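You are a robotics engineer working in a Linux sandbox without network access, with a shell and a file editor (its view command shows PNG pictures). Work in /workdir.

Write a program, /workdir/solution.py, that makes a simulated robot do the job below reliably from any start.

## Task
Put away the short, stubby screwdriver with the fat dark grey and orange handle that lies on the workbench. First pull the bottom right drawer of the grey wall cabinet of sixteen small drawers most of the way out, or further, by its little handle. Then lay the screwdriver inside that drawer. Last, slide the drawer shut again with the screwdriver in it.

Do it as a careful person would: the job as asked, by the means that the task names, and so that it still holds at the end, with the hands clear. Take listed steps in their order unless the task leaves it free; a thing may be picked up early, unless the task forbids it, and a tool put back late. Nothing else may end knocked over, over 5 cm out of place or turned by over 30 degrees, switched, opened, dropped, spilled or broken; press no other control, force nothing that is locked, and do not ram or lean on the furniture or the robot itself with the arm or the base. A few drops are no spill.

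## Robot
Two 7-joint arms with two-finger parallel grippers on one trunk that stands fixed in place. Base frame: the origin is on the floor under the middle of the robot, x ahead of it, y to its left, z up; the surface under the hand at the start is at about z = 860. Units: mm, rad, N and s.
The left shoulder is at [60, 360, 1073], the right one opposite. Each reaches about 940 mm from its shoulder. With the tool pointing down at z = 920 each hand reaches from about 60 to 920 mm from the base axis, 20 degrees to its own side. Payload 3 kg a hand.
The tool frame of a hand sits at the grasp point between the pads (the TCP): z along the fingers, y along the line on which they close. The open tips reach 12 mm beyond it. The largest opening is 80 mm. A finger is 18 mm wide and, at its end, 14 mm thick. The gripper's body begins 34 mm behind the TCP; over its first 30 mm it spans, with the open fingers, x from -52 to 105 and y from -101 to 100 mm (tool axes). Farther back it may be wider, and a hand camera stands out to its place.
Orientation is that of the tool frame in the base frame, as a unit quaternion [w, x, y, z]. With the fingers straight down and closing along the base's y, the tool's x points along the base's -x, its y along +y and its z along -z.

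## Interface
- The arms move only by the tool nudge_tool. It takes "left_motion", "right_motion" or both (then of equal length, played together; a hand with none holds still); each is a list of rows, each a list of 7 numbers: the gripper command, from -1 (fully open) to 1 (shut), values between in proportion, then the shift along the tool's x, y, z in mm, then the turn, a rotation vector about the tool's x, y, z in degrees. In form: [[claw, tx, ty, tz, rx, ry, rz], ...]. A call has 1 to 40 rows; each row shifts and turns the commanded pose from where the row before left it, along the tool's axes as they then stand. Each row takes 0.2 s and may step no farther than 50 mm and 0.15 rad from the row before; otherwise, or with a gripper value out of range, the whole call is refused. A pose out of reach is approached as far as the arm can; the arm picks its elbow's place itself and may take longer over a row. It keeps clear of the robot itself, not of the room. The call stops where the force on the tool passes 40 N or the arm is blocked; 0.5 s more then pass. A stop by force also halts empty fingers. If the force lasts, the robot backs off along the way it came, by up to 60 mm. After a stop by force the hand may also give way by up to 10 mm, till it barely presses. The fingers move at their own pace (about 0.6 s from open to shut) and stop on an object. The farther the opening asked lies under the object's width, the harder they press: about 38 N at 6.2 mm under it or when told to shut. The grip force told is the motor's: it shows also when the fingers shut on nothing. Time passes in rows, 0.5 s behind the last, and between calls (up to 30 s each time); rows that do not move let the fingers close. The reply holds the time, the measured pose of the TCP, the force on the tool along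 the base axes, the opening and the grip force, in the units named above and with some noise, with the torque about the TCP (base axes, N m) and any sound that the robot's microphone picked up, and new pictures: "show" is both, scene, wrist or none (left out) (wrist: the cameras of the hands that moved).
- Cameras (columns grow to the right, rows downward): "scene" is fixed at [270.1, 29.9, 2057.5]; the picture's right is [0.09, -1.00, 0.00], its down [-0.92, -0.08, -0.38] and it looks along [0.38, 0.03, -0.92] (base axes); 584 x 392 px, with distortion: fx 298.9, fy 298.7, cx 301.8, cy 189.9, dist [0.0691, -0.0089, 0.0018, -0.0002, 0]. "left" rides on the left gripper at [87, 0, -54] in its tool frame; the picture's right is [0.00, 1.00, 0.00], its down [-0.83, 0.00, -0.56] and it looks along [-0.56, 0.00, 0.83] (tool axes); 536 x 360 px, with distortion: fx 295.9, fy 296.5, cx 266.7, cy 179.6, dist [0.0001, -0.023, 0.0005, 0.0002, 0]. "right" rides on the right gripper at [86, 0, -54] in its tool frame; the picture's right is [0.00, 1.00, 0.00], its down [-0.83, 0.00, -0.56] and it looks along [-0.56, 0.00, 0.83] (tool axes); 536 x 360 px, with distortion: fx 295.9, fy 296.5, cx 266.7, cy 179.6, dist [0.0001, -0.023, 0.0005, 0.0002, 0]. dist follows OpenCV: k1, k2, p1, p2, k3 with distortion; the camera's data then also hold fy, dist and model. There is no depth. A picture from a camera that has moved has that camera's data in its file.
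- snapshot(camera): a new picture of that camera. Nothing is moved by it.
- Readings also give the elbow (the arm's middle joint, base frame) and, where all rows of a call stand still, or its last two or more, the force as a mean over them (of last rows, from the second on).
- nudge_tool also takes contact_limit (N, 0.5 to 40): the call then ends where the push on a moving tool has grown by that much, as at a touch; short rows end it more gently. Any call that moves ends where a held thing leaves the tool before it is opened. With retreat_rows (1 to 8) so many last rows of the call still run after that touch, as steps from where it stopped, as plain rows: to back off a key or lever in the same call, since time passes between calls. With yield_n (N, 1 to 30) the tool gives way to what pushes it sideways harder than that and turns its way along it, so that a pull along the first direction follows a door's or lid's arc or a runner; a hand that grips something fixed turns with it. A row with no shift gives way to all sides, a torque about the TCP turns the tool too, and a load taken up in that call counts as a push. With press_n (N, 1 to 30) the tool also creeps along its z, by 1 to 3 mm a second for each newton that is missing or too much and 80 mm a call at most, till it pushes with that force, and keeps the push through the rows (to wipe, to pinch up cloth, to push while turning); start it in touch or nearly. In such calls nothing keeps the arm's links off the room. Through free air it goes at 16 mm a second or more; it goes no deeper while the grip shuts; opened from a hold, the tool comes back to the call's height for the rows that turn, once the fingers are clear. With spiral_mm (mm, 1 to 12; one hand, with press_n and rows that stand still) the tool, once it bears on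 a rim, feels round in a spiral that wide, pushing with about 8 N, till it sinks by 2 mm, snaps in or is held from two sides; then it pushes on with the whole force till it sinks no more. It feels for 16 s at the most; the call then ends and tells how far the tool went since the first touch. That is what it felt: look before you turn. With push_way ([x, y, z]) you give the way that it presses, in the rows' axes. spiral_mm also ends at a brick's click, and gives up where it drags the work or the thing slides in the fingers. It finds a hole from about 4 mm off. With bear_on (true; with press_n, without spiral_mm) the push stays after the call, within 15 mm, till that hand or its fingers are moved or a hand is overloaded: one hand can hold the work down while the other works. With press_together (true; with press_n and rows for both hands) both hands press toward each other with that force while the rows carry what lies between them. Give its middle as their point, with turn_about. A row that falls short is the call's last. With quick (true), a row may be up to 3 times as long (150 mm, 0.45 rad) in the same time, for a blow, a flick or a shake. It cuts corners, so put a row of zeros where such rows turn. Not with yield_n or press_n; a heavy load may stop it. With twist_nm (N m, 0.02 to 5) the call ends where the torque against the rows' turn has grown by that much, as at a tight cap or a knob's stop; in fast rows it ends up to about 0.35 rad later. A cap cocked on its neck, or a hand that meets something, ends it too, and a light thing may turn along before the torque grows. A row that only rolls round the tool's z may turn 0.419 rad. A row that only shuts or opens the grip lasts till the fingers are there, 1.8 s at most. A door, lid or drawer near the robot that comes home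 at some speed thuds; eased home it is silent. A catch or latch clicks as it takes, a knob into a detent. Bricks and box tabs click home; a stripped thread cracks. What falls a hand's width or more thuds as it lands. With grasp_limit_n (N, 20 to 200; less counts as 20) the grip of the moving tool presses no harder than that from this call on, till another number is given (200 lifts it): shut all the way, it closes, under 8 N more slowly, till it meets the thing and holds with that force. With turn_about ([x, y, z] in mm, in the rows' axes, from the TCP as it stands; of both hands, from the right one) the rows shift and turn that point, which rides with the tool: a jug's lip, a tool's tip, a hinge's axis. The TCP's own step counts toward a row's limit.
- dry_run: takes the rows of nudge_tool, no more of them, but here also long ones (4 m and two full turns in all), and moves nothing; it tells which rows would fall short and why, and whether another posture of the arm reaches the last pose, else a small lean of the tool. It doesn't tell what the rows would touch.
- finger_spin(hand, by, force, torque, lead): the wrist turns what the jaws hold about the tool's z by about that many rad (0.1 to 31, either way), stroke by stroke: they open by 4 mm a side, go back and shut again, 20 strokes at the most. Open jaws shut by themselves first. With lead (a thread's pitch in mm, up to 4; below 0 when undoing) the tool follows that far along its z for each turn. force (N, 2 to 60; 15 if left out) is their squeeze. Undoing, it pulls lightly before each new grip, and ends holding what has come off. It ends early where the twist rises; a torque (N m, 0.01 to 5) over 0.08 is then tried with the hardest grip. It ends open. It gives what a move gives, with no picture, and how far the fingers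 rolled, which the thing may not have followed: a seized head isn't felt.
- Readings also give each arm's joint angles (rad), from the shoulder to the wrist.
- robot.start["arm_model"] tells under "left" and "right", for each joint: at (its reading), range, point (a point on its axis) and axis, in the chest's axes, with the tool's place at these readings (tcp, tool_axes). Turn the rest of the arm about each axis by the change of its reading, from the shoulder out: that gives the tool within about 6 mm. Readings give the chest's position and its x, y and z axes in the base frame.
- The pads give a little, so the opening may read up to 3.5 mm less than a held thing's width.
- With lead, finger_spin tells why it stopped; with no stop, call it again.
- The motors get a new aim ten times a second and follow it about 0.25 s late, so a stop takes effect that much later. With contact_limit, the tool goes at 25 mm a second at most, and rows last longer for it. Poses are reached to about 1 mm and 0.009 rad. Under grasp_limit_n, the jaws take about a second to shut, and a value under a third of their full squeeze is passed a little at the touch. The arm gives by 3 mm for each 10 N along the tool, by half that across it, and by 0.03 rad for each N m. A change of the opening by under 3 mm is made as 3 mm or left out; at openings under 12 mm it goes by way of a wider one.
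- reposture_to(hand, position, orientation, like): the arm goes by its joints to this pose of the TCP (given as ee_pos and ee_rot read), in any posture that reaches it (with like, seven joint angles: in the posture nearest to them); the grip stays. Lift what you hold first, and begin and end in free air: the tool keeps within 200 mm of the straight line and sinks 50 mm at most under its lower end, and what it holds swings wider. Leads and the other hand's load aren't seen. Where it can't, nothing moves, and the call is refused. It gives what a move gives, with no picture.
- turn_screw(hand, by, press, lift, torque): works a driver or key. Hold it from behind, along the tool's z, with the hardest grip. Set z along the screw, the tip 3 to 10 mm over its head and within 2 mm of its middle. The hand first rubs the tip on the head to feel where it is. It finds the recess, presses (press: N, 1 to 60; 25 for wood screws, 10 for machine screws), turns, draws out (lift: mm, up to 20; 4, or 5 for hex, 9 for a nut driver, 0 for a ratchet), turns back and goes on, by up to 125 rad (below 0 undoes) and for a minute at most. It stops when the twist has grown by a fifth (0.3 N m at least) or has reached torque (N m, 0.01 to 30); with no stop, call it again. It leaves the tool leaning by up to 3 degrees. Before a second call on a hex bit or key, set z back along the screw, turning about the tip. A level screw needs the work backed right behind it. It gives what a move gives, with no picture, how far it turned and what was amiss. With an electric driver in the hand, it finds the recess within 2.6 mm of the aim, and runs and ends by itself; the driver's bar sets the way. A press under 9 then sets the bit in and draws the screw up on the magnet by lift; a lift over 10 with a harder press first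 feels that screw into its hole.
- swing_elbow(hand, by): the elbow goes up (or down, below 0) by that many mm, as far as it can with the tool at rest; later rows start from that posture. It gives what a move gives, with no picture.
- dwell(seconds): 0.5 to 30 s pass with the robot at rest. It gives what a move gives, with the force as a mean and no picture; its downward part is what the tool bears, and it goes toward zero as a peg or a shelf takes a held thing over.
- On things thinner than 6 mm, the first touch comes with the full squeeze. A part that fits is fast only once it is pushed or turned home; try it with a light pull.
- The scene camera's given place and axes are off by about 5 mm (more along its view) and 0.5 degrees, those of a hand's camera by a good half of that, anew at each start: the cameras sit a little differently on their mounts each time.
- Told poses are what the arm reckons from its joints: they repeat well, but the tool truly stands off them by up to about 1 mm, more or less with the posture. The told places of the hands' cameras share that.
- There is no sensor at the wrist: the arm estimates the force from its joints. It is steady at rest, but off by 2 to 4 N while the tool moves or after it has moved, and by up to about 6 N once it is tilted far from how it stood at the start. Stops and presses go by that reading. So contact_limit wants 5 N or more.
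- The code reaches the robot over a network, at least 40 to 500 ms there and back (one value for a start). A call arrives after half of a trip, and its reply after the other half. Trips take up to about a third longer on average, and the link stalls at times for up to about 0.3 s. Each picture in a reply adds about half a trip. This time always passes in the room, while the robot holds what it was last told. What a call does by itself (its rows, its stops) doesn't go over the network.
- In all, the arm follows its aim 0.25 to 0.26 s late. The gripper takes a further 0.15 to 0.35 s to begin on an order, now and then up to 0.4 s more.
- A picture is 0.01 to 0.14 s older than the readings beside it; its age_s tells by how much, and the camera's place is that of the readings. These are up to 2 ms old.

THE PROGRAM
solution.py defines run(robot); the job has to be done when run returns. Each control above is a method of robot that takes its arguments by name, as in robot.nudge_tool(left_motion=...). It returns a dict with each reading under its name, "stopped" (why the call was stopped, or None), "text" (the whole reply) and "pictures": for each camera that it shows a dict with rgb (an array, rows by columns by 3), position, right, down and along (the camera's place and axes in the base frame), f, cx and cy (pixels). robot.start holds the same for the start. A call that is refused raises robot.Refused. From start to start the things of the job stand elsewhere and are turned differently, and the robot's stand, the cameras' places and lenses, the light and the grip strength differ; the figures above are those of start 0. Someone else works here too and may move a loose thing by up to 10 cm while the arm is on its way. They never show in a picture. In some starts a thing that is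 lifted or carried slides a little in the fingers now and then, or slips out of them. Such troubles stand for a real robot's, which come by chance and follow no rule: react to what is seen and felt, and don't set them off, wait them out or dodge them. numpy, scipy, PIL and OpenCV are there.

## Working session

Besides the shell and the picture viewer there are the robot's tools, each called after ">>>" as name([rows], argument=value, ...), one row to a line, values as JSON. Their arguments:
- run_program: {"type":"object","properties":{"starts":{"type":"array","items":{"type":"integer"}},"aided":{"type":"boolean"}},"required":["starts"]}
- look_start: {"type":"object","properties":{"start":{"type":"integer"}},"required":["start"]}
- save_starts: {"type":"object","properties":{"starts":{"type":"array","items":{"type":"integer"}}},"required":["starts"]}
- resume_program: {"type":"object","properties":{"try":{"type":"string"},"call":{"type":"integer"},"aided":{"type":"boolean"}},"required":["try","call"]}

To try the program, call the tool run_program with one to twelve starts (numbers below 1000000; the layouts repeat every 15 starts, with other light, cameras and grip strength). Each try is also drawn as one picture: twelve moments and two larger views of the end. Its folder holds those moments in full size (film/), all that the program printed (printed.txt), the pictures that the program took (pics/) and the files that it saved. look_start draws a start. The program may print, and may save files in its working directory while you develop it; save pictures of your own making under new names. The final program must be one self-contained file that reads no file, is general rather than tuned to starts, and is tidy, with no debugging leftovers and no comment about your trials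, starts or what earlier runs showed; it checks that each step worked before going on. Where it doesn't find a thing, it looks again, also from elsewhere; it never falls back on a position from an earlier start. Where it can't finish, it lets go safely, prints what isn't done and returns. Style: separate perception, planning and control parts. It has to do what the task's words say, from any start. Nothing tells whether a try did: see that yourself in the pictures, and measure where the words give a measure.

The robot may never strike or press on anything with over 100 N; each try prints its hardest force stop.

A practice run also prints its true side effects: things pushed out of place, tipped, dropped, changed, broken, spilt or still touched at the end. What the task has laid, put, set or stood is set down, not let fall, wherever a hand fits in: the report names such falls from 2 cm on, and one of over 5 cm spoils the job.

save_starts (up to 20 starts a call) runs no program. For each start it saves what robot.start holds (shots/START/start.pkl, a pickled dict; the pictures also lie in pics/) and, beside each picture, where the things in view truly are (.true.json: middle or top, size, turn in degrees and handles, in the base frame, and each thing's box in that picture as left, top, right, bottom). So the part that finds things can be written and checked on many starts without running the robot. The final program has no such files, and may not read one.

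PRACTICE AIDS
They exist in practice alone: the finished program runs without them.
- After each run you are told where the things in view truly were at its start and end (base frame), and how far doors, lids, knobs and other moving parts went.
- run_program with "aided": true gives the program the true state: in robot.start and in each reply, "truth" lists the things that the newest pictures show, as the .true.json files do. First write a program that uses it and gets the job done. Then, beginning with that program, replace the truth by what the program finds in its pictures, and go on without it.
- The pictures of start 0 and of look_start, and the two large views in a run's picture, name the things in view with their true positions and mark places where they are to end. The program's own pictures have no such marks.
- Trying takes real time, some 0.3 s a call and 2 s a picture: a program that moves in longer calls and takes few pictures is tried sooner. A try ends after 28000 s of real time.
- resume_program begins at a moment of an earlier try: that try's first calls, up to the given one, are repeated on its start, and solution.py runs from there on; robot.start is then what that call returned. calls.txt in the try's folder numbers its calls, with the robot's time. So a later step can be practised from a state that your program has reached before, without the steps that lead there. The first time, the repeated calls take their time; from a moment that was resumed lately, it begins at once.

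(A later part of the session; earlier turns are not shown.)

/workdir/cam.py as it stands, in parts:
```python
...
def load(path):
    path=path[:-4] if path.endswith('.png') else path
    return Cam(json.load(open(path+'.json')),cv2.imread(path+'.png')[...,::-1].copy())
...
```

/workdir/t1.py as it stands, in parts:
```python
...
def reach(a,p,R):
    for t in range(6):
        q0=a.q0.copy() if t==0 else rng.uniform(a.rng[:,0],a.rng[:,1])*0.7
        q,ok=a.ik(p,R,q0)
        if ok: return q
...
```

View /workdir/viz/a.png

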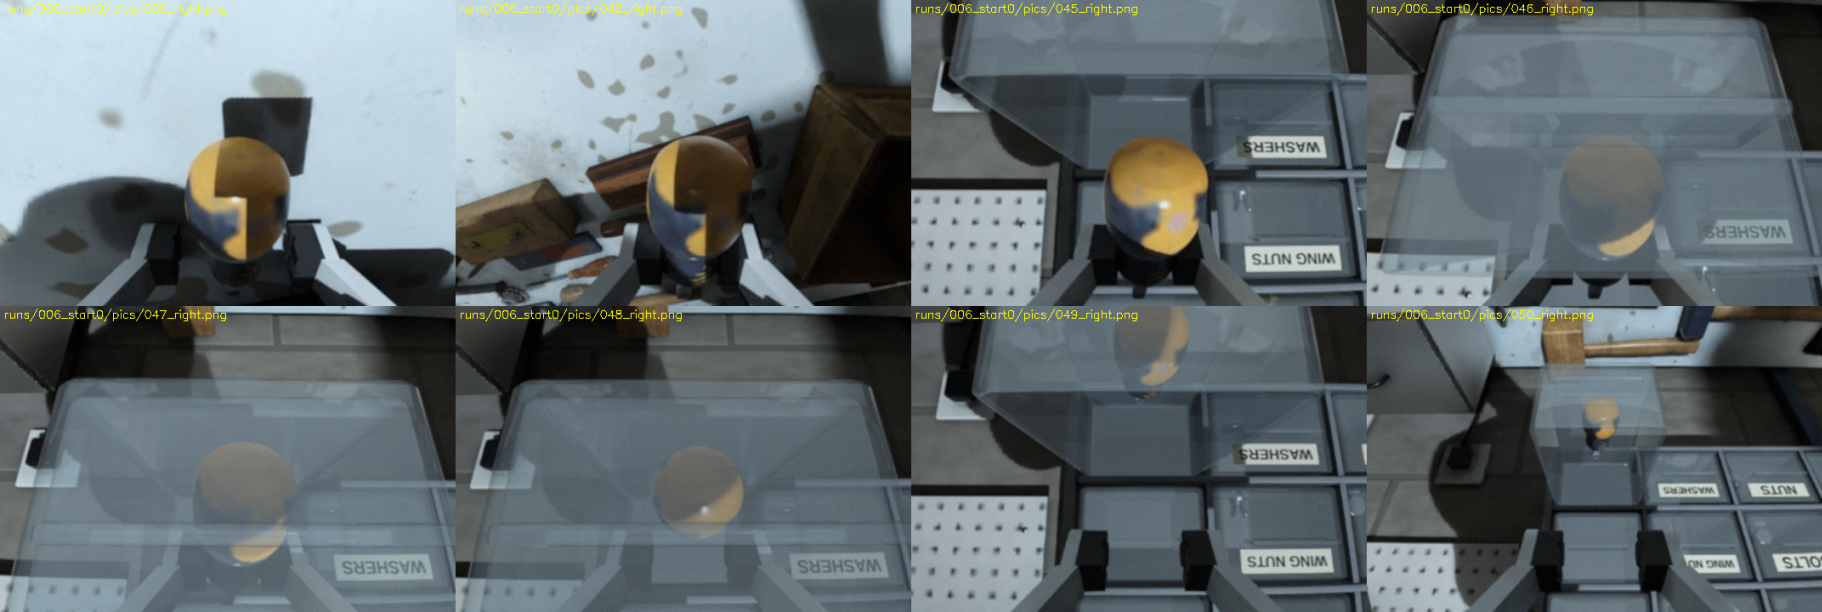

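```bash
mkdir -p /workdir/src; cd /workdir/src; cat > 0_head.py <<'E'
"""Put the stubby screwdriver away in the bottom right drawer of the wall cabinet.

Parts: geometry, perception, planning, control, and the job that ties them together.
Lengths are in mm, forces in N and places in the base frame, unless said otherwise.
"""
from dataclasses import dataclass

import cv2
import numpy as np
from scipy.optimize import least_squares
from scipy.spatial.transform import Rotation

# The cabinet. Its frame sits in the middle of the shut drawer's front: x inward, y left, z up.
GRID = 4
PITCH_Y, PITCH_Z = 97.0, 73.0
FRONT_HALF_Y, FRONT_HALF_Z = 42.5, 30.5
DRAWER_LENGTH, DRAWER_WALL = 147.0, 2.5
DRAWER_RIM, DRAWER_FLOOR = 30.7, -26.0
DRAWER_TRAVEL = 125.0
TAB_Z, TAB_DEPTH = 5.8, 19.0

# The screwdriver: (distance from the butt, radius) along its three convex parts.
BULB = ((0.0, 8.0), (1.5, 11.0), (4.0, 13.2), (9.0, 14.5), (17.0, 15.0), (24.0, 14.6),
        (29.0, 13.3), (33.0, 11.2), (36.0, 9.9))
NECK = ((36.0, 9.9), (42.0, 10.1), (48.0, 10.9), (54.0, 11.5), (57.0, 10.6), (59.0, 8.0))
SHAFT = ((59.0, 2.7), (75.0, 2.8), (92.0, 2.8))
BULB_AT, BULB_RADIUS = 17.0, 15.0
NECK_AT = 49.0
LYING_SLOPE = np.radians(6.0)

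# The bench and the gripper (tool axes).
BENCH_Z = 860.0
TIP_REACH = 12.0
PALM_BACK, PALM_HALF = 34.0, 16.5
CAMERA_AT = np.array([86.5, 0.0, -54.0])
CAMERA_LEAN = 34.0
FULL_OPENING = 80.0

UP = np.array([0.0, 0.0, 1.0])
SIDES = {"left": 1.0, "right": -1.0}


class Failure(Exception):
    """A step of the job that could not be done."""


# ======================================================================================
# Geometry
# ======================================================================================

def vec(x, y, z):
    return np.array([x, y, z], float)


def unit(v):
    return v / np.linalg.norm(v, axis=-1, keepdims=True)


def turn(rotation_vector):
    return cv2.Rodrigues(np.asarray(rotation_vector, float))[0]


def turn_between(a, b):
    """The rotation vector, in the axes of a, that takes the axes a to the axes b."""
    return Rotation.from_matrix(a.T @ b).as_rotvec()


def tool_axes(tilt, heading=0.0, roll=0.0):
    """Fingers down and camera behind, tilted forward, then swung to a heading (degrees)."""
    down = np.diag([-1.0, 1.0, -1.0])
    return Rotation.from_euler("ZXY", [heading, roll, -tilt], degrees=True).as_matrix() @ down


@dataclass
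class Pose:
    pos: np.ndarray
    rot: np.ndarray

    def at(self, x, y, z):
        return self.pos + self.rot @ vec(x, y, z)

    def local(self, point):
        return (point - self.pos) @ self.rot

    def shifted(self, shift):
        return Pose(self.pos + shift, self.rot)

    def toward(self, other, share):
        return Pose(self.pos + share * (other.pos - self.pos),
                    self.rot @ turn(share * turn_between(self.rot, other.rot)))

    def gap(self, other):
        """The distance and the angle to another pose."""
        return (np.linalg.norm(other.pos - self.pos),
                np.linalg.norm(turn_between(self.rot, other.rot)))


@dataclass
class Screwdriver:
    bulb: np.ndarray    # the point of the axis where the handle is fattest
    axis: np.ndarray    # from the butt toward the tip
    score: float = 1.0

    def at(self, from_butt):
        return self.bulb + (from_butt - BULB_AT) * self.axis

    @property
    def heading(self):
        return np.degrees(np.arctan2(self.axis[1], self.axis[0]))

    def extent(self, direction):
        """How far the screwdriver reaches along a unit direction, from the origin."""
        along = self.axis @ direction
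        across = np.sqrt(max(0.0, 1.0 - along ** 2))
        return max(self.at(s) @ direction + r * across for s, r in BULB + NECK + SHAFT)


E
cat > 2_plan.py <<'E'
# ======================================================================================
# Planning
# ======================================================================================

class ArmModel:
    """Kinematics of one arm, to choose postures that have reach and joint travel to spare."""

    EASY = np.array([0.45, 0.2, 0.0, 1.7, 0.0, 1.1, 0.0])
    EASY_WEIGHT = np.array([0.5, 0.2, 1.0, 0.1, 0.5, 0.2, 0.15])
    LEAST_ELBOW_BEND = 0.68
    LEAST_JOINT_ROOM = 0.12

    def __init__(self, start, side):
        model = start["arm_model"][side]
        chest = np.array(start["chest axes"]).T
        origin = np.array(start["chest position"])
        self.zero = np.array(model["at"])
        self.low, self.high = np.array(model["range"]).T
        self.points = np.array(model["point"]) @ chest.T + origin
        self.axes = unit(np.array(model["axis"]) @ chest.T)
        self.tool = Pose(chest @ model["tcp"] + origin,
                         Rotation.from_matrix(chest @ np.array(model["tool_axes"]).T).as_matrix())
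        self.shoulder = self.points[0]

    def forward(self, joints):
        """The tool's pose, and a point on and the direction of each joint's axis."""
        rot, shift, points, axes = np.eye(3), np.zeros(3), [], []
        for point, axis, angle in zip(self.points, self.axes, joints - self.zero):
            points.append(rot @ point + shift)
            axes.append(rot @ axis)
            rot = rot @ turn(axis * angle)
            shift = points[-1] - rot @ point
        tool = Pose(rot @ self.tool.pos + shift, rot @ self.tool.rot)
        return tool, np.array(points), np.array(axes)

    def _strain(self, joints):
        """Residuals that grow with awkwardness, and the joint and slope that each stems from."""
        near_low = np.maximum(0.0, self.low + 0.5 - joints)
        near_low[3] = 2.0 * max(0.0, 1.1 - joints[3])
        near_high = np.maximum(0.0, joints - self.high + 0.5)
        residuals = np.r_[self.EASY_WEIGHT * (joints - self.EASY), 4 * near_low, 4 * near_high]
        low_slope = -4.0 * (near_low > 0)
        low_slope[3] *= 2.0
        slopes = np.vstack([np.diag(self.EASY_WEIGHT), np.diag(low_slope),
                            np.diag(4.0 * (near_high > 0))])
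        return residuals, slopes

    def solve(self, pose, seed):
        """The easiest posture for a pose that can be slid to from the seed, or None."""
        def terms(joints):
            tool, points, axes = self.forward(joints)
            error = np.r_[tool.pos - pose.pos, 300.0 * tool.rot @ turn_between(pose.rot, tool.rot)]
            slopes = np.vstack([np.cross(axes, tool.pos - points).T, 300.0 * axes.T])
            strain, strain_slopes = self._strain(joints)
            return np.r_[error, strain], np.vstack([slopes, strain_slopes])

        joints = np.clip(seed, self.low, self.high)
        for strictness in (0.02,) * 12 + (0.1,) * 8 + (2.0,) * 6:
            residuals, slopes = terms(joints)
            weights = np.r_[np.full(6, strictness), np.ones(len(residuals) - 6)]
            slopes = slopes * weights[:, None]
            step = np.linalg.solve(slopes.T @ slopes + 0.3 * np.eye(7),
                                   -slopes.T @ (residuals * weights))
            joints = joints + step * min(1.0, 0.5 / max(np.abs(step).max(), 1e-9))
        room = np.minimum(joints - self.low, self.high - joints).min()
        reached = np.linalg.norm(terms(joints)[0][:6]) < 1.0
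        if reached and room > self.LEAST_JOINT_ROOM and joints[3] > self.LEAST_ELBOW_BEND:
            return joints
        return None

    def posture(self, *poses):
        """Joint angles for the first pose, from which the others can be reached, or None."""
        best, least = None, np.inf
        for forearm, wrist in ((0.0, 0.5), (0.0, -2.3), (-1.8, 0.5)):
            joints = self.EASY.copy()
            joints[4], joints[6] = forearm, wrist
            strain = 0.0
            for pose in reversed(poses):
                joints = self.solve(pose, joints)
                if joints is None:
                    break
                strain += np.sum(self._strain(joints)[0] ** 2)
            if joints is not None and strain < least:
                best, least = joints, strain
        return best


def heading_of(frame):
    return np.degrees(np.arctan2(frame.rot[1, 0], frame.rot[0, 0]))


def camera_pose(eye, target):
    """The tool pose that puts the hand's camera at eye, looking at target, below the fingers."""
    sight = target - eye
    lean = np.degrees(np.arctan2(np.hypot(sight[0], sight[1]), -sight[2]))
    rot = tool_axes(lean - CAMERA_LEAN, np.degrees(np.arctan2(sight[1], sight[0])))
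    return Pose(eye - rot @ CAMERA_AT, rot)


def rest_pose(side):
    return Pose(vec(230.0, 520.0 * SIDES[side], 1330.0), tool_axes(0.0))


def wall_poses(side):
    """Poses close to the robot from which a hand's camera scans the wall."""
    sign = SIDES[side]
    for y, swing, z in ((200.0, -10.0, 1330.0), (170.0, -25.0, 1260.0), (240.0, 15.0, 1400.0)):
        yield Pose(vec(500.0, sign * y, z), tool_axes(90.0 - CAMERA_LEAN, sign * swing))


def cabinet_poses(cabinet, side):
    """Poses from which a hand's camera sees the drawer from different directions."""
    sign = SIDES[side]
    return [camera_pose(cabinet.at(-290.0, 50.0 + sign * 110.0, 150.0), cabinet.at(0.0, 50.0, 30.0)),
            camera_pose(cabinet.at(-210.0, 70.0, 50.0), cabinet.at(0.0, 70.0, 50.0))]


def tab_pose(cabinet, side, tip_gap, aside=0.0):
    """Level fingers above and below the tab, their tips tip_gap short of the shut front."""
    sign = SIDES[side]
    rot = cabinet.rot @ np.column_stack([vec(0, sign, 0), vec(0, 0, sign), vec(1, 0, 0)])
    return Pose(cabinet.at(-tip_gap - TIP_REACH, sign * aside, TAB_Z), rot)


def plan_tab_offset(arm, cabinet, side):
    """How far toward its shoulder the hand has to take the tab to reach it, or None."""
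    for aside in (0.0, 7.0, 14.0):
        if arm.posture(tab_pose(cabinet, side, 0.0, aside)) is not None:
            return aside
    return None


def bench_poses(side):
    """Poses from which a hand's camera scans the bench, the likeliest first."""
    sign = SIDES[side]
    for x, y, z, tilt, swing in ((330, -20, 1250, -20, 0), (330, 270, 1250, -20, 0),
                                 (380, -120, 1250, -10, -30), (500, 100, 1130, 5, 0),
                                 (480, -130, 1130, 5, -15), (480, 330, 1130, 5, 0)):
        yield Pose(vec(x, sign * y, z), tool_axes(tilt, sign * swing))


def grasp_pose(screwdriver, tilt, roll=0.0, depth=5.0):
    """Fingers across the neck, camera over the butt, the axis lying depth beyond the TCP."""
    rot = tool_axes(tilt, screwdriver.heading, roll)
    return Pose(screwdriver.at(NECK_AT) - depth * rot[:, 2], rot)


def held_at(pose, held):
    """The screwdriver that is held (given in tool axes) with the tool at a pose."""
    return Screwdriver(pose.at(*held.bulb), pose.rot @ held.axis)


def in_hand(pose, screwdriver):
    return Screwdriver(pose.local(screwdriver.bulb), screwdriver.axis @ pose.rot, screwdriver.score)


@dataclass
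class Delivery:
    """The way into the open drawer: before it, over it, just above the floor, and lowest."""
    before: Pose
    over: Pose
    near: Pose
    lowest: Pose
    joints: np.ndarray
    tilt: float
    shortfall: float    # the gap left under the screwdriver at the lowest pose


def delivery_at(arm, drawer, held, tilt):
    """Plan the way into the open drawer for one tilt of the tool; None if out of reach."""
    def fit(lean):
        rot = tool_axes(lean, heading_of(drawer))
        hanging = held_at(Pose(np.zeros(3), rot), held)
        inward = DRAWER_WALL + 6.0 + max(hanging.extent(-drawer.rot[:, 0]), 30.0)
        return rot, inward, hanging.extent(-UP)

    rot, inward, hang = fit(tilt)
    angle = np.radians(tilt)
    palm_limit = DRAWER_RIM + 1.0 - PALM_BACK * np.cos(angle) + PALM_HALF * np.sin(angle)
    touch = DRAWER_FLOOR + hang
    lowest = Pose(drawer.at(inward, 0.0, max(palm_limit, touch - 4.0)), rot)
    near = Pose(drawer.at(inward, 0.0, max(palm_limit, touch) + 9.0), rot)
    if arm.posture(near) is None:
        return None
    for lean in tilt + np.array([4.0, 8.0, 12.0, 16.0]):
        rot, inward, hang = fit(lean)
        over = Pose(drawer.at(inward + 1.0, 0.0, DRAWER_RIM + 10.0 + max(hang, 20.0)), rot)
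        before = over.shifted(drawer.rot @ vec(-170.0, 0.0, 0.0))
        joints = arm.posture(before, over, near)
        if joints is not None:
            return Delivery(before, over, near, lowest, joints, tilt, palm_limit - touch)
    return None


def plan_delivery(arm, drawer, held):
    """The steeper the tool, the deeper its fingers get before the palm meets the rim."""
    for tilt in np.arange(18.0, 62.0, 2.0):
        delivery = delivery_at(arm, drawer, held, tilt)
        if delivery is not None:
            return delivery
    return None


def nominal_hold(tilt):
    """How a screwdriver taken from the bench with this tilt sits in the hand."""
    lying = Screwdriver(np.zeros(3), vec(np.cos(LYING_SLOPE), 0.0, -np.sin(LYING_SLOPE)))
    return in_hand(grasp_pose(lying, tilt), lying)


def plan_grasp_tilt(arm, drawer):
    """A tilt for the grasp with which the butt will reach the drawer's floor; None if none."""
    choice = None
    for tilt in (-4.0, -8.0, -12.0, -16.0):
        delivery = plan_delivery(arm, drawer, nominal_hold(tilt))
        if delivery is not None:
            choice = tilt
            if delivery.shortfall < -1.5:
                break
    return choice


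E
cat > 3_control.py <<'E'
# ======================================================================================
# Control
# ======================================================================================

ROW_TIME, MAX_ROWS, MAX_ROW_TURN = 0.2, 40, 0.12
FREE_SPEED, CARRY_SPEED, NEAR_SPEED, FEEL_SPEED, TOUCH_SPEED = 190.0, 120.0, 25.0, 10.0, 4.0
TOUCH_FORCE, BLOCK_FORCE = 6.0, 12.0


class Hand:
    """One arm with its gripper and camera. Keeps track of the pose last commanded."""

    def __init__(self, robot, side):
        self.robot, self.side = robot, side
        self.model = ArmModel(robot.start, side)
        self.mount = np.zeros(6)
        self.readings = robot.start
        self.aim = self.pose
        self.claw = self._claw(self.width)

    @property
    def pose(self):
        w, x, y, z = self.readings[f"{self.side}_ee_rot"]
        return Pose(np.array(self.readings[f"{self.side}_ee_pos"], float),
                    Rotation.from_quat([x, y, z, w]).as_matrix())

    @property
    def width(self):
        return self.readings[f"{self.side}_grip_width"]

    @property
    def force(self):
        return np.array(self.readings[f"{self.side}_ft_force"], float)

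    @staticmethod
    def _claw(width):
        return float(np.clip(1.0 - 2.0 * width / FULL_OPENING, -1.0, 1.0))

    def _play(self, rows, **options):
        self.readings = self.robot.nudge_tool(**{f"{self.side}_motion": rows}, **options)
        return not self.readings["stopped"]

    def _waypoints(self, goal, speed):
        """Poses along the straight way to the goal, one a row; fast ways ease in and out."""
        distance, angle = self.aim.gap(goal)
        count = int(np.ceil(max(distance / (speed * ROW_TIME), angle / MAX_ROW_TURN, 1.0)))
        steps = np.ones(count)
        if speed > NEAR_SPEED and count > 1:
            steps = np.r_[0.3, 0.7, steps[1:], 0.7, 0.3]
        return [self.aim.toward(goal, share) for share in np.cumsum(steps) / steps.sum()]

    def _rows(self, waypoints):
        rows = []
        for here, there in zip([self.aim] + waypoints, waypoints):
            rotation = np.degrees(turn_between(here.rot, there.rot))
            rows.append([self.claw, *here.local(there.pos).tolist(), *rotation.tolist()])
        return rows

    def move(self, goal, speed=FREE_SPEED, guard=None):
        """Go straight to a pose. False if a touch, a block or a loss ended the move."""
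        options = {} if guard is None else {"contact_limit": guard}
        waypoints = self._waypoints(goal, speed)
        for first in range(0, len(waypoints), MAX_ROWS):
            part = waypoints[first:first + MAX_ROWS]
            if not self._play(self._rows(part), **options):
                self.aim = self.pose
                return False
            self.aim = part[-1]
        return True

    def go(self, goal, speed=FREE_SPEED, guard=None):
        """Go straight to a pose and make sure that the tool has arrived."""
        if not self.move(goal, speed, guard):
            return False
        for _ in range(2):
            distance, angle = self.pose.gap(goal)
            if distance < 1.5 and angle < 0.015:
                return True
            self.wait()
            if self.pose.gap(goal)[0] > 1.5:
                self.aim = self.pose
                if not self.move(goal, min(speed, NEAR_SPEED), guard):
                    return False
        distance, angle = self.pose.gap(goal)
        return distance < 3.0 and angle < 0.04

    def travel(self, goal, *then, joints=None):
        """Go through free air to a pose, in a posture that suits the poses that follow."""
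        joints = self.model.posture(goal, *then) if joints is None else joints
        if joints is None:
            return False
        x, y, z, w = Rotation.from_matrix(goal.rot).as_quat().tolist()
        try:
            self.readings = self.robot.reposture_to(
                hand=self.side, position=goal.pos.tolist(), orientation=[w, x, y, z],
                like=joints.tolist())
        except self.robot.Refused:
            return False
        distance, angle = self.pose.gap(goal)
        arrived = not self.readings["stopped"] and distance < 5.0 and angle < 0.05
        self.aim = goal if arrived else self.pose
        return arrived

    def wait(self):
        self._play([[self.claw, 0, 0, 0, 0, 0, 0]] * 2)

    def jaws(self, width):
        """Open or shut the fingers to a width; gives the width that they came to."""
        self.claw = self._claw(width)
        self._play([[self.claw, 0, 0, 0, 0, 0, 0]])
        return self.width

    def look(self):
        picture = self.robot.snapshot(camera=self.side)["pictures"][self.side]
        return View(picture, self.mount)


E
cat > 1_perc_stub.py <<'E'
class View:
    def __init__(self,p,m=None): pass
E
cat > collect.py <<'E'
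import json
def run(robot):
    H={s:Hand(robot,s) for s in SIDES}
    log=[]
    def truth(name):
        r=robot.snapshot(camera='scene')
        return [t for t in r['truth'] if t['name']==name]
    T={t['name']:t for t in robot.start['truth']}
    hd=np.array(T['bottom right small parts cabinet drawer']['handles'][0],float)
    cab=Pose(hd+[9,0,-6],np.eye(3))
    def sd(t):
        a=np.radians(t['yaw']); ax=vec(np.cos(a)*np.cos(LYING_SLOPE),np.sin(a)*np.cos(LYING_SLOPE),-np.sin(LYING_SLOPE))
        return Screwdriver(np.array(t['centre'])-31.5*ax,ax)
    S=[T['stubby screwdriver']]
    def say(h,tag,ok=None):
        L=h.readings
        print(f"t={L['t']:.1f} {tag} ok={ok} {h.side} err={np.round(h.pose.pos-h.aim.pos,1)} at={h.pose.pos} F={h.force} w={h.width} q={L[h.side+'_joint angles']} {(L['stopped'] or '')[:80]}")
    def look(h,tag):
        r=robot.snapshot(camera=h.side); p=r['pictures'][h.side]
        t=[t for t in r['truth'] if t['name']=='stubby screwdriver']
        if t: S[0]=t[0]
        n=f'd{len(log):02d}_{tag}'
        cv2.imwrite(n+'.png',p['rgb'][...,::-1])
        d={k:(v.tolist() if hasattr(v,'tolist') else v) for k,v in p.items() if k!='rgb'}
        d.update(side=h.side,sd=S[0],sd_seen=bool(t),face=cab.pos.tolist(),tool_pos=h.pose.pos.tolist(),tool_rot=h.pose.rot.tolist())
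        json.dump(d,open(n+'.json','w')); log.append(n)
    for s,h in H.items():
        say(h,'wall',h.travel(next(wall_poses(s)))); look(h,'wall')
    side=min(SIDES,key=lambda s:np.linalg.norm(H[s].model.shoulder-cab.pos)); h=H[side]; o=H['left' if side=='right' else 'right']
    say(o,'rest',o.travel(rest_pose(o.side)))
    for p in cabinet_poses(cab,side):
        say(h,'cab',h.go(p)); look(h,'cab')
    aside=plan_tab_offset(h.model,cab,side); print('aside',aside)
    tp=lambda g: tab_pose(cab,side,g,aside)
    say(h,'back',h.go(h.aim.shifted(vec(-70,0,0))))
    say(h,'pre',h.travel(tp(170),tp(0))); h.jaws(18)
    say(h,'pre',h.go(tp(120))); look(h,'tab')
    say(h,'pre',h.go(tp(40))); look(h,'tab')
    say(h,'in',h.go(tp(6),NEAR_SPEED,BLOCK_FORCE))
    say(h,'touch',h.move(tp(-5),TOUCH_SPEED,TOUCH_FORCE))
    gap=-cab.local(h.pose.pos)[0]-TIP_REACH; print('gap',gap)
    say(h,'off',h.move(tp(gap+3),NEAR_SPEED))
    h.jaws(0); say(h,'pinch')
    say(h,'pull',h.move(tp(gap+3+112),NEAR_SPEED,BLOCK_FORCE))
    say(h,'pull',h.move(tp(gap+3+135),TOUCH_SPEED,TOUCH_FORCE+2))
    out=-cab.local(h.pose.pos)[0]-TIP_REACH-gap-3; print('out',out)
    h.jaws(18); say(h,'back',h.go(tp(200))); look(h,'open')
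    dr=Pose(cab.at(-gap-out,0,0),cab.rot)
    tilt=plan_grasp_tilt(h.model,dr); print('grasp tilt',tilt)
    h.jaws(80)
    for p in list(bench_poses(side))[:2]:
        say(h,'bench',h.travel(p)); look(h,'bench')
    s=sd(S[0])
    b=s.at(35)
    say(h,'top',h.travel(camera_pose(b+vec(-50,0,260),b))); look(h,'top')
    s=sd(S[0]); g=grasp_pose(s,tilt)
    say(h,'hover',h.travel(g.shifted(UP*180),g)); look(h,'hover')
    for k in range(3):
        s=sd(S[0]); g=grasp_pose(s,tilt)
        say(h,'hover',h.go(g.shifted(UP*75))); look(h,'hover')
        if np.linalg.norm(sd(S[0]).bulb-s.bulb)<3: break
    h.jaws(42)
    say(h,'down',h.move(g.shifted(UP*45),NEAR_SPEED,TOUCH_FORCE+2))
    say(h,'down',h.move(g,FEEL_SPEED,TOUCH_FORCE+2)); look(h,'around')
    h.jaws(0); say(h,'grip')
    say(h,'lift',h.go(g.shifted(UP*60),CARRY_SPEED)); look(h,'held')
    held=in_hand(h.pose,sd(S[0])); print(held)
    held=nominal_hold(tilt); print(held)
    D=plan_delivery(h.model,dr,held); print('tilt',D.tilt,'short',D.shortfall,D.joints.round(2))
    say(h,'lift',h.go(g.shifted(UP*220),CARRY_SPEED))
    say(h,'before',h.travel(D.before,joints=D.joints)); look(h,'held')
    say(h,'over',h.go(D.over,CARRY_SPEED)); look(h,'held')
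    say(h,'near',h.go(D.near,NEAR_SPEED,BLOCK_FORCE))
    say(h,'low',h.move(D.lowest,TOUCH_SPEED,TOUCH_FORCE)); look(h,'low'); print(S[0])
    h.jaws(30); look(h,'let')
    say(h,'over',h.go(D.over,NEAR_SPEED,BLOCK_FORCE))
    say(h,'before',h.go(D.before.shifted(vec(50,0,0)))); look(h,'in')
    say(h,'in2',h.go(camera_pose(dr.at(-130,SIDES[side]*130,110),dr.at(50,0,0)))); look(h,'in'); print(S[0])
    say(h,'back',h.go(h.aim.shifted(vec(-70,0,0))))
    say(h,'pre',h.travel(tp(200),tp(0))); h.jaws(14); look(h,'in')
    say(h,'pre',h.go(tp(gap+out+25)))
    say(h,'push',h.move(tp(gap+10),NEAR_SPEED,BLOCK_FORCE))
    say(h,'push',h.move(tp(gap-4),TOUCH_SPEED,TOUCH_FORCE))
    say(h,'back',h.go(tp(60),CARRY_SPEED)); look(h,'shut')
    say(h,'back',h.go(tp(150)));
    say(h,'cab',h.travel(cabinet_poses(cab,side)[0])); look(h,'shut')
E
cd ..; cat src/0_head.py src/1_perc_stub.py src/2_plan.py src/3_control.py src/collect.py > solution.py
cat > t3.py <<'E'
import pickle,time
from solution import *
s=pickle.load(open('shots/0/start.pkl','rb'))
A={k:ArmModel(s,k) for k in SIDES}
print(tool_axes(30,0).round(2))
for hx,hy in [(881,-56),(931,95),(931,44),(831,94),(881,-6),(881,44),(931,-56),(931,-6)]:
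    cab=Pose(vec(hx+9,hy,1208),np.eye(3)); side='left' if hy>0 else 'right'; a=A[side]
    t=time.time()
    off=plan_tab_offset(a,cab,side)
    print(hx,hy,off,None if off is None else (a.posture(tab_pose(cab,side,0,off)).round(2),a.posture(tab_pose(cab,side,200,off),tab_pose(cab,side,0,off)).round(2)),[a.posture(p) is not None for p in cabinet_poses(cab,side)])
    dr=cab.shifted(vec(-125,0,0)); tl=plan_grasp_tilt(a,dr); D=plan_delivery(a,dr,nominal_hold(tl))
    print('   ',tl,D.tilt,round(D.shortfall,1),D.lowest.pos.round(1),D.over.pos.round(),D.joints.round(2),round(time.time()-t,2))
for side in SIDES:
    print([A[side].posture(p) is not None for p in list(bench_poses(side))+list(wall_poses(side))+[rest_pose(side)]])
    for xy in ((300,0),(450,190),(360,340),(450,-140),(320,-120)):
        r=''
        for yaw in range(-180,180,15):
            a=np.radians(yaw); g=grasp_pose(Screwdriver(vec(*xy,875),vec(np.cos(a),np.sin(a),-.1)),-8)
            r+='.' if A[side].posture(g.shifted(UP*180),g) is None else 'Y'
        print(side,xy,r)
E
python3 t3.py
```

```text
[[-0.87  0.    0.5 ]
 [ 0.    1.    0.  ]
 [-0.5   0.   -0.87]]
881 -56 0.0 (array([ 0.46,  0.68, -0.17,  1.12, -2.06,  0.38,  0.63]), array([ 0.52,  0.05,  0.01,  2.  , -2.24,  0.71,  0.81])) [True, True]
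    -8.0 30.0 -2.9 [ 817.1  -56.  1218.5] [ 815.  -56. 1292.] [ 0.53 -0.    0.02  1.72 -0.43  0.88  0.73] 0.67
931 95 0.0 (array([-0.1 ,  0.98,  0.82,  0.9 , -2.39,  0.52,  0.2 ]), array([ 0.44,  0.14, -0.01,  1.89, -2.34,  0.61,  0.87])) [True, True]
    -8.0 38.0 -1.9 [ 863.9   95.  1223.1] [ 861.   95. 1295.] [ 0.45  0.02 -0.01  1.75 -0.51  0.68  0.73] 0.86
931 44 0.0 (array([-0.02,  1.15,  1.05,  0.73, -2.49,  0.6 ,  0.  ]), array([ 0.51,  0.2 , -0.01,  1.81, -2.23,  0.66,  0.78])) [True, True]
    -12.0 44.0 -2.4 [ 859.1   44.  1226.7] [ 856.   44. 1298.] [ 0.52  0.06 -0.    1.72 -0.7   0.65  0.93] 1.35
831 94 0.0 (array([ 0.4 ,  0.43, -0.06,  1.47, -2.3 ,  0.47,  0.81]), array([ 0.5 , -0.13,  0.02,  2.21, -2.28,  0.71,  0.85])) [True, True]
    -8.0 18.0 -2.1 [ 770.7   94.  1212.5] [ 771.   94. 1284.] [ 0.49 -0.07  0.02  1.71 -0.2   1.17  0.56] 0.31
881 -6 0.0 (array([ 0.35,  0.76,  0.13,  1.02, -2.04,  0.5 ,  0.43]), array([ 0.6 ,  0.13,  0.01,  1.92, -2.15,  0.76,  0.73])) [True, True]
    -8.0 36.0 -2.3 [ 814.8   -6.  1221.9] [ 812.   -6. 1294.] [ 0.6   0.05  0.03  1.68 -0.58  0.83  0.89] 0.87
881 44 0.0 (array([ 0.47,  0.69, -0.16,  1.1 , -2.02,  0.39,  0.59]), array([ 0.54,  0.07,  0.01,  1.98, -2.22,  0.72,  0.79])) [True, True]
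    -8.0 30.0 -2.9 [ 817.1   44.  1218.5] [ 815.   44. 1292.] [ 0.54  0.02  0.02  1.69 -0.44  0.89  0.75] 0.71
931 -56 0.0 (array([-0.05,  1.1 ,  0.99,  0.78, -2.46,  0.58,  0.05]), array([ 0.5 ,  0.18, -0.01,  1.83, -2.26,  0.65,  0.8 ])) [True, True]
    -12.0 44.0 -2.4 [ 859.1  -56.  1226.7] [ 856.  -56. 1298.] [ 0.5   0.04  0.    1.74 -0.69  0.63  0.92] 1.39
931 -6 None None [True, False]
    -16.0 50.0 -1.4 [ 853.6   -6.  1230.5] [ 854.   -6. 1300.] [ 0.57  0.1  -0.01  1.7  -1.03  0.58  1.23] 2.25
[True, True, True, True, True, True, True, True, True, True]
left (300, 0) YYYYYYYYYYYYYYYYYYYYYYYY
left (450, 190) YYYYYYYYYYYYYYYYYYYYYYYY
left (360, 340) ........YYYYYYYY........
left (450, -140) YYYYYYYYYYYYYYYYYYYYYYYY
left (320, -120) YYYYYYYYYYYYYYYYYYYYYYYY
[True, True, True, True, True, True, True, True, True, True]
right (300, 0) YYYYYYYYYYYYYYYYYYYYYYYY
right (450, 190) YYYYYYYYYYYYYYYYYYYYYYYY
right (360, 340) YYYYYYYYYYYY..........YY
right (450, -140) YYY.YYYYYYYYYYYYYYYYYYYY
right (320, -120) ......YYYYYYYYYYYYYYYYY.
```

```bash
cd /workdir; python3 - <<'E'
s=open('src/2_plan.py').read()
s=s.replace('''    def _strain(self, joints):
        """Residuals that grow with awkwardness, and the joint and slope that each stems from."""''','''    def _strain(self, joints, wanted):
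        """Residuals that grow off the wanted posture and near the limits, and their slopes."""''')
s=s.replace("self.EASY_WEIGHT * (joints - self.EASY)","self.EASY_WEIGHT * (joints - wanted)")
s=s.replace('''    def solve(self, pose, seed):
        """The easiest posture for a pose that can be slid to from the seed, or None."""''','''    def solve(self, pose, seed, wanted):
        """The posture for a pose that is closest to the wanted one, sought from a seed, or None."""''')
s=s.replace("self._strain(joints)\n","self._strain(joints, wanted)\n")
s=s.replace('''            strain = 0.0
            for pose in reversed(poses):
                joints = self.solve(pose, joints)
                if joints is None:
                    break
                strain += np.sum(self._strain(joints)[0] ** 2)
''','''            wanted, strain = self.EASY, 0.0
            for pose in reversed(poses):
                wanted = joints = self.solve(pose, joints, wanted)
                if joints is None:
                    break
                strain += np.sum(self._strain(joints, self.EASY)[0] ** 2)
''')
open('src/2_plan.py','w').write(s)
E
cat src/0_head.py src/1_perc_stub.py src/2_plan.py src/3_control.py src/collect.py > solution.py; python3 t3.py | head -8
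```

```text
[[-0.87  0.    0.5 ]
 [ 0.    1.    0.  ]
 [-0.5   0.   -0.87]]
881 -56 0.0 (array([ 0.46,  0.68, -0.17,  1.12, -2.06,  0.38,  0.63]), array([ 0.65,  0.05, -0.12,  2.  , -2.24,  0.7 ,  0.81])) [True, True]
    -8.0 30.0 -2.9 [ 817.1  -56.  1218.5] [ 815.  -56. 1292.] [ 0.81 -0.   -0.26  1.72 -0.43  0.88  0.73] 0.7
931 95 0.0 (array([-0.1 ,  0.98,  0.82,  0.9 , -2.39,  0.52,  0.2 ]), array([-0.3 ,  0.18,  0.78,  1.91, -2.36,  0.69,  0.78])) [True, True]
    -8.0 38.0 -1.9 [ 863.9   95.  1223.1] [ 861.   95. 1295.] [ 0.71  0.02 -0.28  1.75 -0.5   0.68  0.72] 0.91
931 44 0.0 (array([-0.02,  1.15,  1.05,  0.73, -2.49,  0.6 ,  0.  ]), array([-0.38,  0.33,  0.99,  1.85, -2.32,  0.83,  0.62])) [True, True]
```

>>> run_program(starts=[9,4], aided=true)

```text
start 9: the program ran to its end; ended at 128 s after 72 calls; force stops 0; side effects: none; picture: runs/007_start9/film.png
truly, at the start (base frame, mm): bottom right small parts cabinet drawer middle [1014.0, 44.0, 1199.0], slid to 0.0 (shut 0.0, open 125.0); stubby screwdriver middle [320.0, -121.0, 872.0], turned -74.0 degrees
truly, at the end (base frame, mm): bottom right small parts cabinet drawer middle [1014.0, 44.0, 1199.0], slid to -0.0 (shut 0.0, open 125.0); stubby screwdriver middle [1007.0, 45.0, 1193.0], turned 0.0 degrees; bottom right small parts cabinet drawer inside top [1016.0, 44.0, 1182.0], turned -90.0 degrees; second third small parts cabinet drawer middle [1014.0, 141.0, 1345.0], slid to 0.0 (shut 0.0, open 125.0); brass coupling middle [1016.0, 141.0, 1341.0], turned 0.0 degrees; top third small parts cabinet drawer middle [1014.0, 141.0, 1418.0], slid to 0.0 (shut 0.0, open 125.0); second second small parts cabinet drawer middle [1014.0, 238.0, 1345.0], slid to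 0.0 (shut 0.0, open 125.0); hose clip middle [1016.0, 238.0, 1334.0], turned 0.0 degrees; top second small parts cabinet drawer middle [1014.0, 238.0, 1418.0], slid to 0.0 (shut 0.0, open 125.0); third third small parts cabinet drawer middle [1014.0, 141.0, 1272.0], slid to 0.0 (shut 0.0, open 125.0); wing nut middle [1016.0, 141.0, 1264.0], turned 0.0 degrees; third second small parts cabinet drawer middle [1014.0, 238.0, 1272.0], slid to 0.0 (shut 0.0, open 125.0); bolt middle [1016.0, 238.0, 1263.0], turned 0.0 degrees; second right small parts cabinet drawer middle [1014.0, 44.0, 1345.0], slid to 0.0 (shut 0.0, open 125.0); top right small parts cabinet drawer middle [1014.0, 44.0, 1418.0], slid to 0.0 (shut 0.0, open 125.0); third right small parts cabinet drawer middle [1014.0, 44.0, 1272.0], slid to 0.0 (shut 0.0, open 125.0)
truly, parts that move: bottom right small parts cabinet drawer slides from 0 (shut) to 125 (open) mm: 0 at the start, 0 to 124.8 on the way, -0 at the end; right screw turns from -1080 (shut) to 0 (open) degrees: 0 at the start, 0 to 0 on the way, 0 at the end; second third small parts cabinet drawer slides from 0 (shut) to 125 (open) mm: 0 at the start, 0 to 0 on the way, 0 at the end; top third small parts cabinet drawer slides from 0 (shut) to 125 (open) mm: 0 at the start, 0 to 0 on the way, 0 at the end; second second small parts cabinet drawer slides from 0 (shut) to 125 (open) mm: 0 at the start, 0 to 0 on the way, 0 at the end; top second small parts cabinet drawer slides from 0 (shut) to 125 (open) mm: 0 at the start, 0 to 0 on the way, 0 at the end; third third small parts cabinet drawer slides from 0 (shut) to 125 (open) mm: 0 at the start, 0 to 0 on the way, 0 at the end; third second small parts cabinet drawer slides from 0 (shut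) to 125 (open) mm: 0 at the start, 0 to 0 on the way, 0 at the end
588, 1.031] 
t=84.7 over ok=True left err=[-0.1  0.2 -0.1] at=[ 854.4   44.2 1298.5] F=[-2.8 -0.3 -1.2] w=21.7 q=[0.456, 0.644, -0.063, 0.934, -0.496, 0.702, 0.66] 
t=88.1 near ok=True left err=[ 0.3 -0.2 -0.2] at=[ 859.4   43.8 1237.9] F=[-1.8 -0.2  0.7] w=21.7 q=[0.421, 0.75, 0.003, 0.81, -0.38, 0.888, 0.555] 
t=91.7 low ok=True left err=[-0.2 -0.4  3.1] at=[ 858.9   43.6 1229.8] F=[-1.4 -0.3  3.4] w=21.7 q=[0.421, 0.733, 0.0, 0.864, -0.387, 0.853, 0.569] 
{'name': 'stubby screwdriver', 'centre': [863.0, 45.0, 1225.0], 'size': [97.0, 30.0, 30.0], 'yaw': 0.0, 'tilt': 52, 'foot_top_z': [1177.0, 1273.0]}
t=97.2 over ok=True left err=[0.3 0.  0.5] at=[ 854.8   44.  1299.1] F=[-2.5 -1.8 -2.1] w=29.4 q=[0.461, 0.646, -0.072, 0.929, -0.49, 0.7, 0.658] 
t=99.2 before ok=True left err=[0.1 0.1 0.5] at=[ 734.6   44.1 1299.1] F=[-1.4 -1.   0. ] w=29.4 q=[0.595, 0.19, -0.134, 1.585, -0.728, 0.571, 0.935] 
t=102.0 in2 ok=True left err=[ 0.  -0.   0.3] at=[ 767.6  114.3 1314.2] F=[-1.9 -1.  -1.1] w=29.4 q=[0.239, 0.403, 0.086, 1.066, 0.133, 1.178, -0.337] 
{'name': 'stubby screwdriver', 'centre': [883.0, 45.0, 1193.0], 'size': [97.0, 30.0, 30.0], 'yaw': 0.0, 'tilt': 6, 'foot_top_z': [1173.0, 1214.0]}
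t=103.8 back ok=True left err=[ 0.2 -0.4  0.2] at=[ 697.8  113.9 1314.1] F=[-0.6 -0.6 -1.3] w=29.4 q=[0.246, 0.127, 0.098, 1.459, 0.147, 1.058, -0.321] 
t=107.9 pre ok=True left err=[-0.2  0.1 -0.5] at=[ 727.8   44.1 1213.3] F=[-3.4 -2.4 -1.2] w=29.4 q=[-0.344, 0.311, 0.951, 1.848, -2.318, 0.82, 0.634] 
t=110.8 pre ok=True left err=[0.4 0.1 0.2] at=[ 778.4   44.1 1214. ] F=[-3.2 -1.7 -0.4] w=13.6 q=[-0.274, 0.478, 0.901, 1.667, -2.365, 0.805, 0.541] 
t=117.0 push ok=True left err=[ 0.5 -0.6 -0.7] at=[ 918.    43.4 1213.1] F=[-2.9 -1.2 -1.6] w=13.6 q=[0.007, 1.009, 0.801, 0.841, -2.353, 0.583, 0.152] 
t=120.4 push ok=False left err=[0. 0. 0.] at=[ 927.5   44.1 1214. ] F=[-3.8 -0.2 -1.8] w=13.6 q=[0.051, 1.079, 0.808, 0.712, -2.33, 0.548, 0.08] stopped in row 14 (left hand): the force on the tool changed by as much as was a
t=122.2 back ok=True left err=[-0.5  0.4  0. ] at=[ 867.5   44.4 1213.8] F=[-1.1  0.1 -1.1] w=13.6 q=[-0.105, 0.757, 0.778, 1.239, -2.381, 0.674, 0.367] 
t=124.2 back ok=True left err=[-0.3  0.7  0. ] at=[ 777.7   44.7 1213.8] F=[-2.2  0.2 -1.9] w=13.6 q=[-0.232, 0.45, 0.836, 1.665, -2.354, 0.771, 0.565] 
t=128.2 cab ok=True left err=[ 0.2  0.2 -0.4] at=[ 745.4  168.1 1362.7] F=[-2.   0.1 -1.2] w=13.6 q=[0.26, 0.213, 0.002, 1.264, 0.065, 1.061, -0.117]

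start 4: the program ran to its end; ended at 136 s after 69 calls; force stops 0; side effects: none; picture: runs/007_start4/film.png
truly, at the start (base frame, mm): bottom right small parts cabinet drawer middle [914.0, 94.0, 1199.0], slid to 0.0 (shut 0.0, open 125.0); stubby screwdriver middle [362.0, 342.0, 872.0], turned 25.0 degrees; bottom right small parts cabinet drawer inside top [916.0, 94.0, 1182.0], turned -90.0 degrees
truly, at the end (base frame, mm): bottom right small parts cabinet drawer middle [914.0, 94.0, 1199.0], slid to -0.0 (shut 0.0, open 125.0); stubby screwdriver middle [908.0, 94.0, 1193.0], turned 1.0 degrees; second third small parts cabinet drawer middle [914.0, 191.0, 1345.0], slid to 0.0 (shut 0.0, open 125.0); brass coupling middle [916.0, 191.0, 1341.0], turned 0.0 degrees; top third small parts cabinet drawer middle [914.0, 191.0, 1418.0], slid to 0.0 (shut 0.0, open 125.0); second second small parts cabinet drawer middle [914.0, 288.0, 1345.0], slid to 0.0 (shut 0.0, open 125.0); hose clip middle [916.0, 288.0, 1334.0], turned 0.0 degrees; top second small parts cabinet drawer middle [914.0, 288.0, 1418.0], slid to 0.0 (shut 0.0, open 125.0); third third small parts cabinet drawer middle [914.0, 191.0, 1272.0], slid to 0.0 (shut 0.0, open 125.0); wing nut middle [916.0, 191.0, 1264.0], turned 0.0 degrees; third second small parts cabinet drawer middle [914.0, 288.0, 1272.0], slid to 0.0 (shut 0.0, open 125.0); bolt middle [916.0, 288.0, 1263.0], turned 0.0 degrees; second right small parts cabinet drawer middle [914.0, 94.0, 1345.0], slid to 0.0 (shut 0.0, open 125.0); top right small parts cabinet drawer middle [914.0, 94.0, 1418.0], slid to 0.0 (shut 0.0, open 125.0); third right small parts cabinet drawer middle [914.0,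 94.0, 1272.0], slid to 0.0 (shut 0.0, open 125.0); coach bolt middle [916.0, 385.0, 1339.0], turned 0.0 degrees
truly, parts that move: bottom right small parts cabinet drawer slides from 0 (shut) to 125 (open) mm: 0 at the start, 0 to 124.8 on the way, -0 at the end; second third small parts cabinet drawer slides from 0 (shut) to 125 (open) mm: 0 at the start, 0 to 0 on the way, 0 at the end; third third small parts cabinet drawer slides from 0 (shut) to 125 (open) mm: 0 at the start, 0 to 0 on the way, 0 at the end; top third small parts cabinet drawer slides from 0 (shut) to 125 (open) mm: 0 at the start, 0 to 0 on the way, 0 at the end; second second small parts cabinet drawer slides from 0 (shut) to 125 (open) mm: 0 at the start, 0 to 0 on the way, 0 at the end; third second small parts cabinet drawer slides from 0 (shut) to 125 (open) mm: 0 at the start, 0 to 0 on the way, 0 at the end; second right small parts cabinet drawer slides from 0 (shut) to 125 (open) mm: 0 at the start, 0 to 0 on the way, 0 at the end; third right small parts cabinet drawer slides from 0 (shut) to 125 (open) mm: 0 at the start, 0 to 0 on the way, 0 at the end
1  0.7 -1.7] w=21.4 q=[0.483, 0.583, -0.168, 0.806, -0.042, 1.398, 0.36] 
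t=90.5 near ok=True left err=[ 0.3  0.5 -0.5] at=[ 771.    94.5 1223.1] F=[-1.1 -0.2 -0.8] w=21.4 q=[0.482, 0.548, -0.155, 0.997, -0.026, 1.311, 0.365] 
t=94.4 low ok=False left err=[0. 0. 0.] at=[ 771.3   94.3 1214.1] F=[-0.3 -0.2  1.6] w=21.4 q=[0.482, 0.539, -0.155, 1.031, -0.028, 1.285, 0.367] stopped in row 14 (left hand): the force on the tool changed by as much as was a
{'name': 'stubby screwdriver', 'centre': [772.0, 94.0, 1208.0], 'size': [97.0, 30.0, 30.0], 'yaw': 1.0, 'tilt': 19, 'foot_top_z': [1178.0, 1239.0]}
t=100.9 over ok=True left err=[-0.3 -0.5  0.5] at=[ 770.3   93.5 1284.2] F=[-0.6  0.  -1.3] w=30.4 q=[0.48, 0.586, -0.161, 0.799, -0.047, 1.403, 0.361] 
t=103.2 before ok=True left err=[-0.7 -0.5  0.1] at=[ 649.9   93.5 1283.8] F=[0.5 0.2 0.1] w=30.4 q=[0.599, 0.079, -0.136, 1.538, -0.173, 1.183, 0.501] 
t=106.3 in2 ok=True left err=[-0.4  0.1  0. ] at=[ 667.2  164.4 1313.9] F=[-0.1 -0.6 -1.4] w=30.4 q=[0.487, -0.024, -0.213, 1.646, 0.188, 1.033, -0.415] 
{'name': 'stubby screwdriver', 'centre': [784.0, 94.0, 1193.0], 'size': [97.0, 30.0, 30.0], 'yaw': 1.0, 'tilt': 6, 'foot_top_z': [1173.0, 1214.0]}
t=108.7 back ok=True left err=[ 0.3  0.2 -0.4] at=[ 597.9  164.5 1313.5] F=[ 1.9  0.2 -0.5] w=30.4 q=[0.497, -0.237, -0.164, 1.881, 0.122, 0.998, -0.34] 
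t=112.9 pre ok=True left err=[-0.5 -0.2 -0.1] at=[ 627.5   93.8 1213.7] F=[-0.9  0.4 -0.9] w=30.4 q=[0.461, -0.129, 0.059, 2.211, -2.271, 0.709, 0.848] 
t=116.4 pre ok=True left err=[ 0.5 -0.2 -0.5] at=[ 678.5   93.8 1213.3] F=[-2.1 -0.3 -1.3] w=14.3 q=[0.436, 0.005, 0.035, 2.054, -2.311, 0.663, 0.86] 
t=122.9 push ok=True left err=[0.  0.2 0. ] at=[ 817.8   94.2 1213.8] F=[-0.7 -1.1 -2.2] w=14.3 q=[0.422, 0.401, -0.082, 1.517, -2.3, 0.475, 0.824] 
t=126.9 push ok=False left err=[0. 0. 0.] at=[ 827.8   94.  1213.9] F=[-2.2 -0.6 -1.6] w=14.3 q=[0.414, 0.435, -0.082, 1.47, -2.29, 0.461, 0.81] stopped in row 16 (left hand): the force on the tool changed by as much as was a
t=128.9 back ok=True left err=[ 0.  -0.2  0.5] at=[ 768.    93.8 1214.3] F=[-0.9  0.5 -1.8] w=14.3 q=[0.454, 0.25, -0.066, 1.733, -2.339, 0.553, 0.867] 
t=131.5 back ok=True left err=[ 0.2  0.2 -1.1] at=[ 678.2   94.2 1212.7] F=[-0.9 -0.4 -1.1] w=14.3 q=[0.497, 0.003, -0.028, 2.059, -2.323, 0.665, 0.871] 
t=135.8 cab ok=True left err=[0.2 0.1 0.3] at=[ 645.4  218.  1363.4] F=[-0.6  0.8 -0.9] w=14.3 q=[0.274, -0.166, -0.049, 1.728, 0.084, 0.977, -0.168]
```

```bash
cd /workdir; sed -i 's/^import json$/import json\n_LOG=open("log.txt","w")\ndef print(*a):\n    _LOG.write(" ".join(map(str,a))+"\\n"); _LOG.flush()/' src/collect.py; cat >> src/collect.py <<'E'
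    h.travel(rest_pose(side))
E
cat src/0_head.py src/1_perc_stub.py src/2_plan.py src/3_control.py src/collect.py > solution.py; grep -E 'ok=False|gap|out|tilt ' runs/007_start*/printed.txt | cut -c1-170; ls runs/007_start9 | tr '\n' ' '
```

```text
runs/007_start4/printed.txt:t=32.9 touch ok=False left err=[0. 0. 0.] at=[ 827.8   94.2 1213.5] F=[-1.2 -1.2 -1.2] w=18.0 q=[0.401, 0.433, -0.065, 1.471, -2.3, 0.468, 0.8
runs/007_start4/printed.txt:gap 0.20000000000004547
runs/007_start4/printed.txt:t=45.4 pull ok=False left err=[0. 0. 0.] at=[ 700.    94.1 1214.4] F=[ 0.7 -1.4 -1. ] w=2.8 q=[0.475, 0.061, -0.024, 1.984, -2.33, 0.644, 0.86
runs/007_start4/printed.txt:out 124.79999999999995
runs/007_start4/printed.txt:grasp tilt -8.0
runs/007_start4/printed.txt:t=60.0 hover ok=False left err=[ 0.1 -0.2  0. ] at=[ 358.3  336.1 1049.8] F=[ 0.5 -0.7  0.3] w=80.0 q=[0.145, -0.492, -0.073, 2.573, -0.002, 1
runs/007_start4/printed.txt:tilt 18.0 short -2.0872727723534323 [ 0.62 -0.07 -0.11  1.71 -0.21  1.17  0.56]
runs/007_start4/printed.txt:t=94.4 low ok=False left err=[0. 0. 0.] at=[ 771.3   94.3 1214.1] F=[-0.3 -0.2  1.6] w=21.4 q=[0.482, 0.539, -0.155, 1.031, -0.028, 1.285, 0.3
runs/007_start4/printed.txt:t=126.9 push ok=False left err=[0. 0. 0.] at=[ 827.8   94.  1213.9] F=[-2.2 -0.6 -1.6] w=14.3 q=[0.414, 0.435, -0.082, 1.47, -2.29, 0.461, 0.8
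runs/007_start9/printed.txt:t=29.2 touch ok=False left err=[0. 0. 0.] at=[ 927.5   44.  1214.1] F=[-2.6 -0.4 -1.4] w=17.7 q=[0.019, 1.105, 0.906, 0.721, -2.389, 0.565, 0.
runs/007_start9/printed.txt:gap 0.5
runs/007_start9/printed.txt:t=41.1 pull ok=False left err=[0. 0. 0.] at=[ 800.    44.4 1215.4] F=[-0.1  0.2  3.7] w=2.8 q=[-0.283, 0.571, 0.939, 1.583, -2.398, 0.806, 0.4
runs/007_start9/printed.txt:out 124.5
runs/007_start9/printed.txt:grasp tilt -12.0
runs/007_start9/printed.txt:tilt 44.0 short -2.3501638553373283 [ 0.93  0.05 -0.43  1.76 -0.79  0.58  1.02]
runs/007_start9/printed.txt:t=120.4 push ok=False left err=[0. 0. 0.] at=[ 927.5   44.1 1214. ] F=[-3.8 -0.2 -1.8] w=13.6 q=[0.051, 1.079, 0.808, 0.712, -2.33, 0.548, 0.0
calls.txt d00_wall.json d00_wall.png d01_wall.json d01_wall.png d02_cab.json d02_cab.png d03_cab.json d03_cab.png d04_tab.json d04_tab.png d05_tab.json d05_tab.png d06_open.json d06_open.png d07_bench.json d07_bench.png d08_bench.json d08_bench.png d09_top.json d09_top.png d10_hover.json d10_hover.png d11_hover.json d11_hover.png d12_around.json d12_around.png d13_held.json d13_held.png d14_held.json d14_held.png d15_held.json d15_held.png d16_low.json d16_low.png d17_let.json d17_let.png d18_in.json d18_in.png d19_in.json d19_in.png d20_in.json d20_in.png d21_shut.json d21_shut.png d22_shut.json d22_shut.png film film.png pics printed.txt solution.py 
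```

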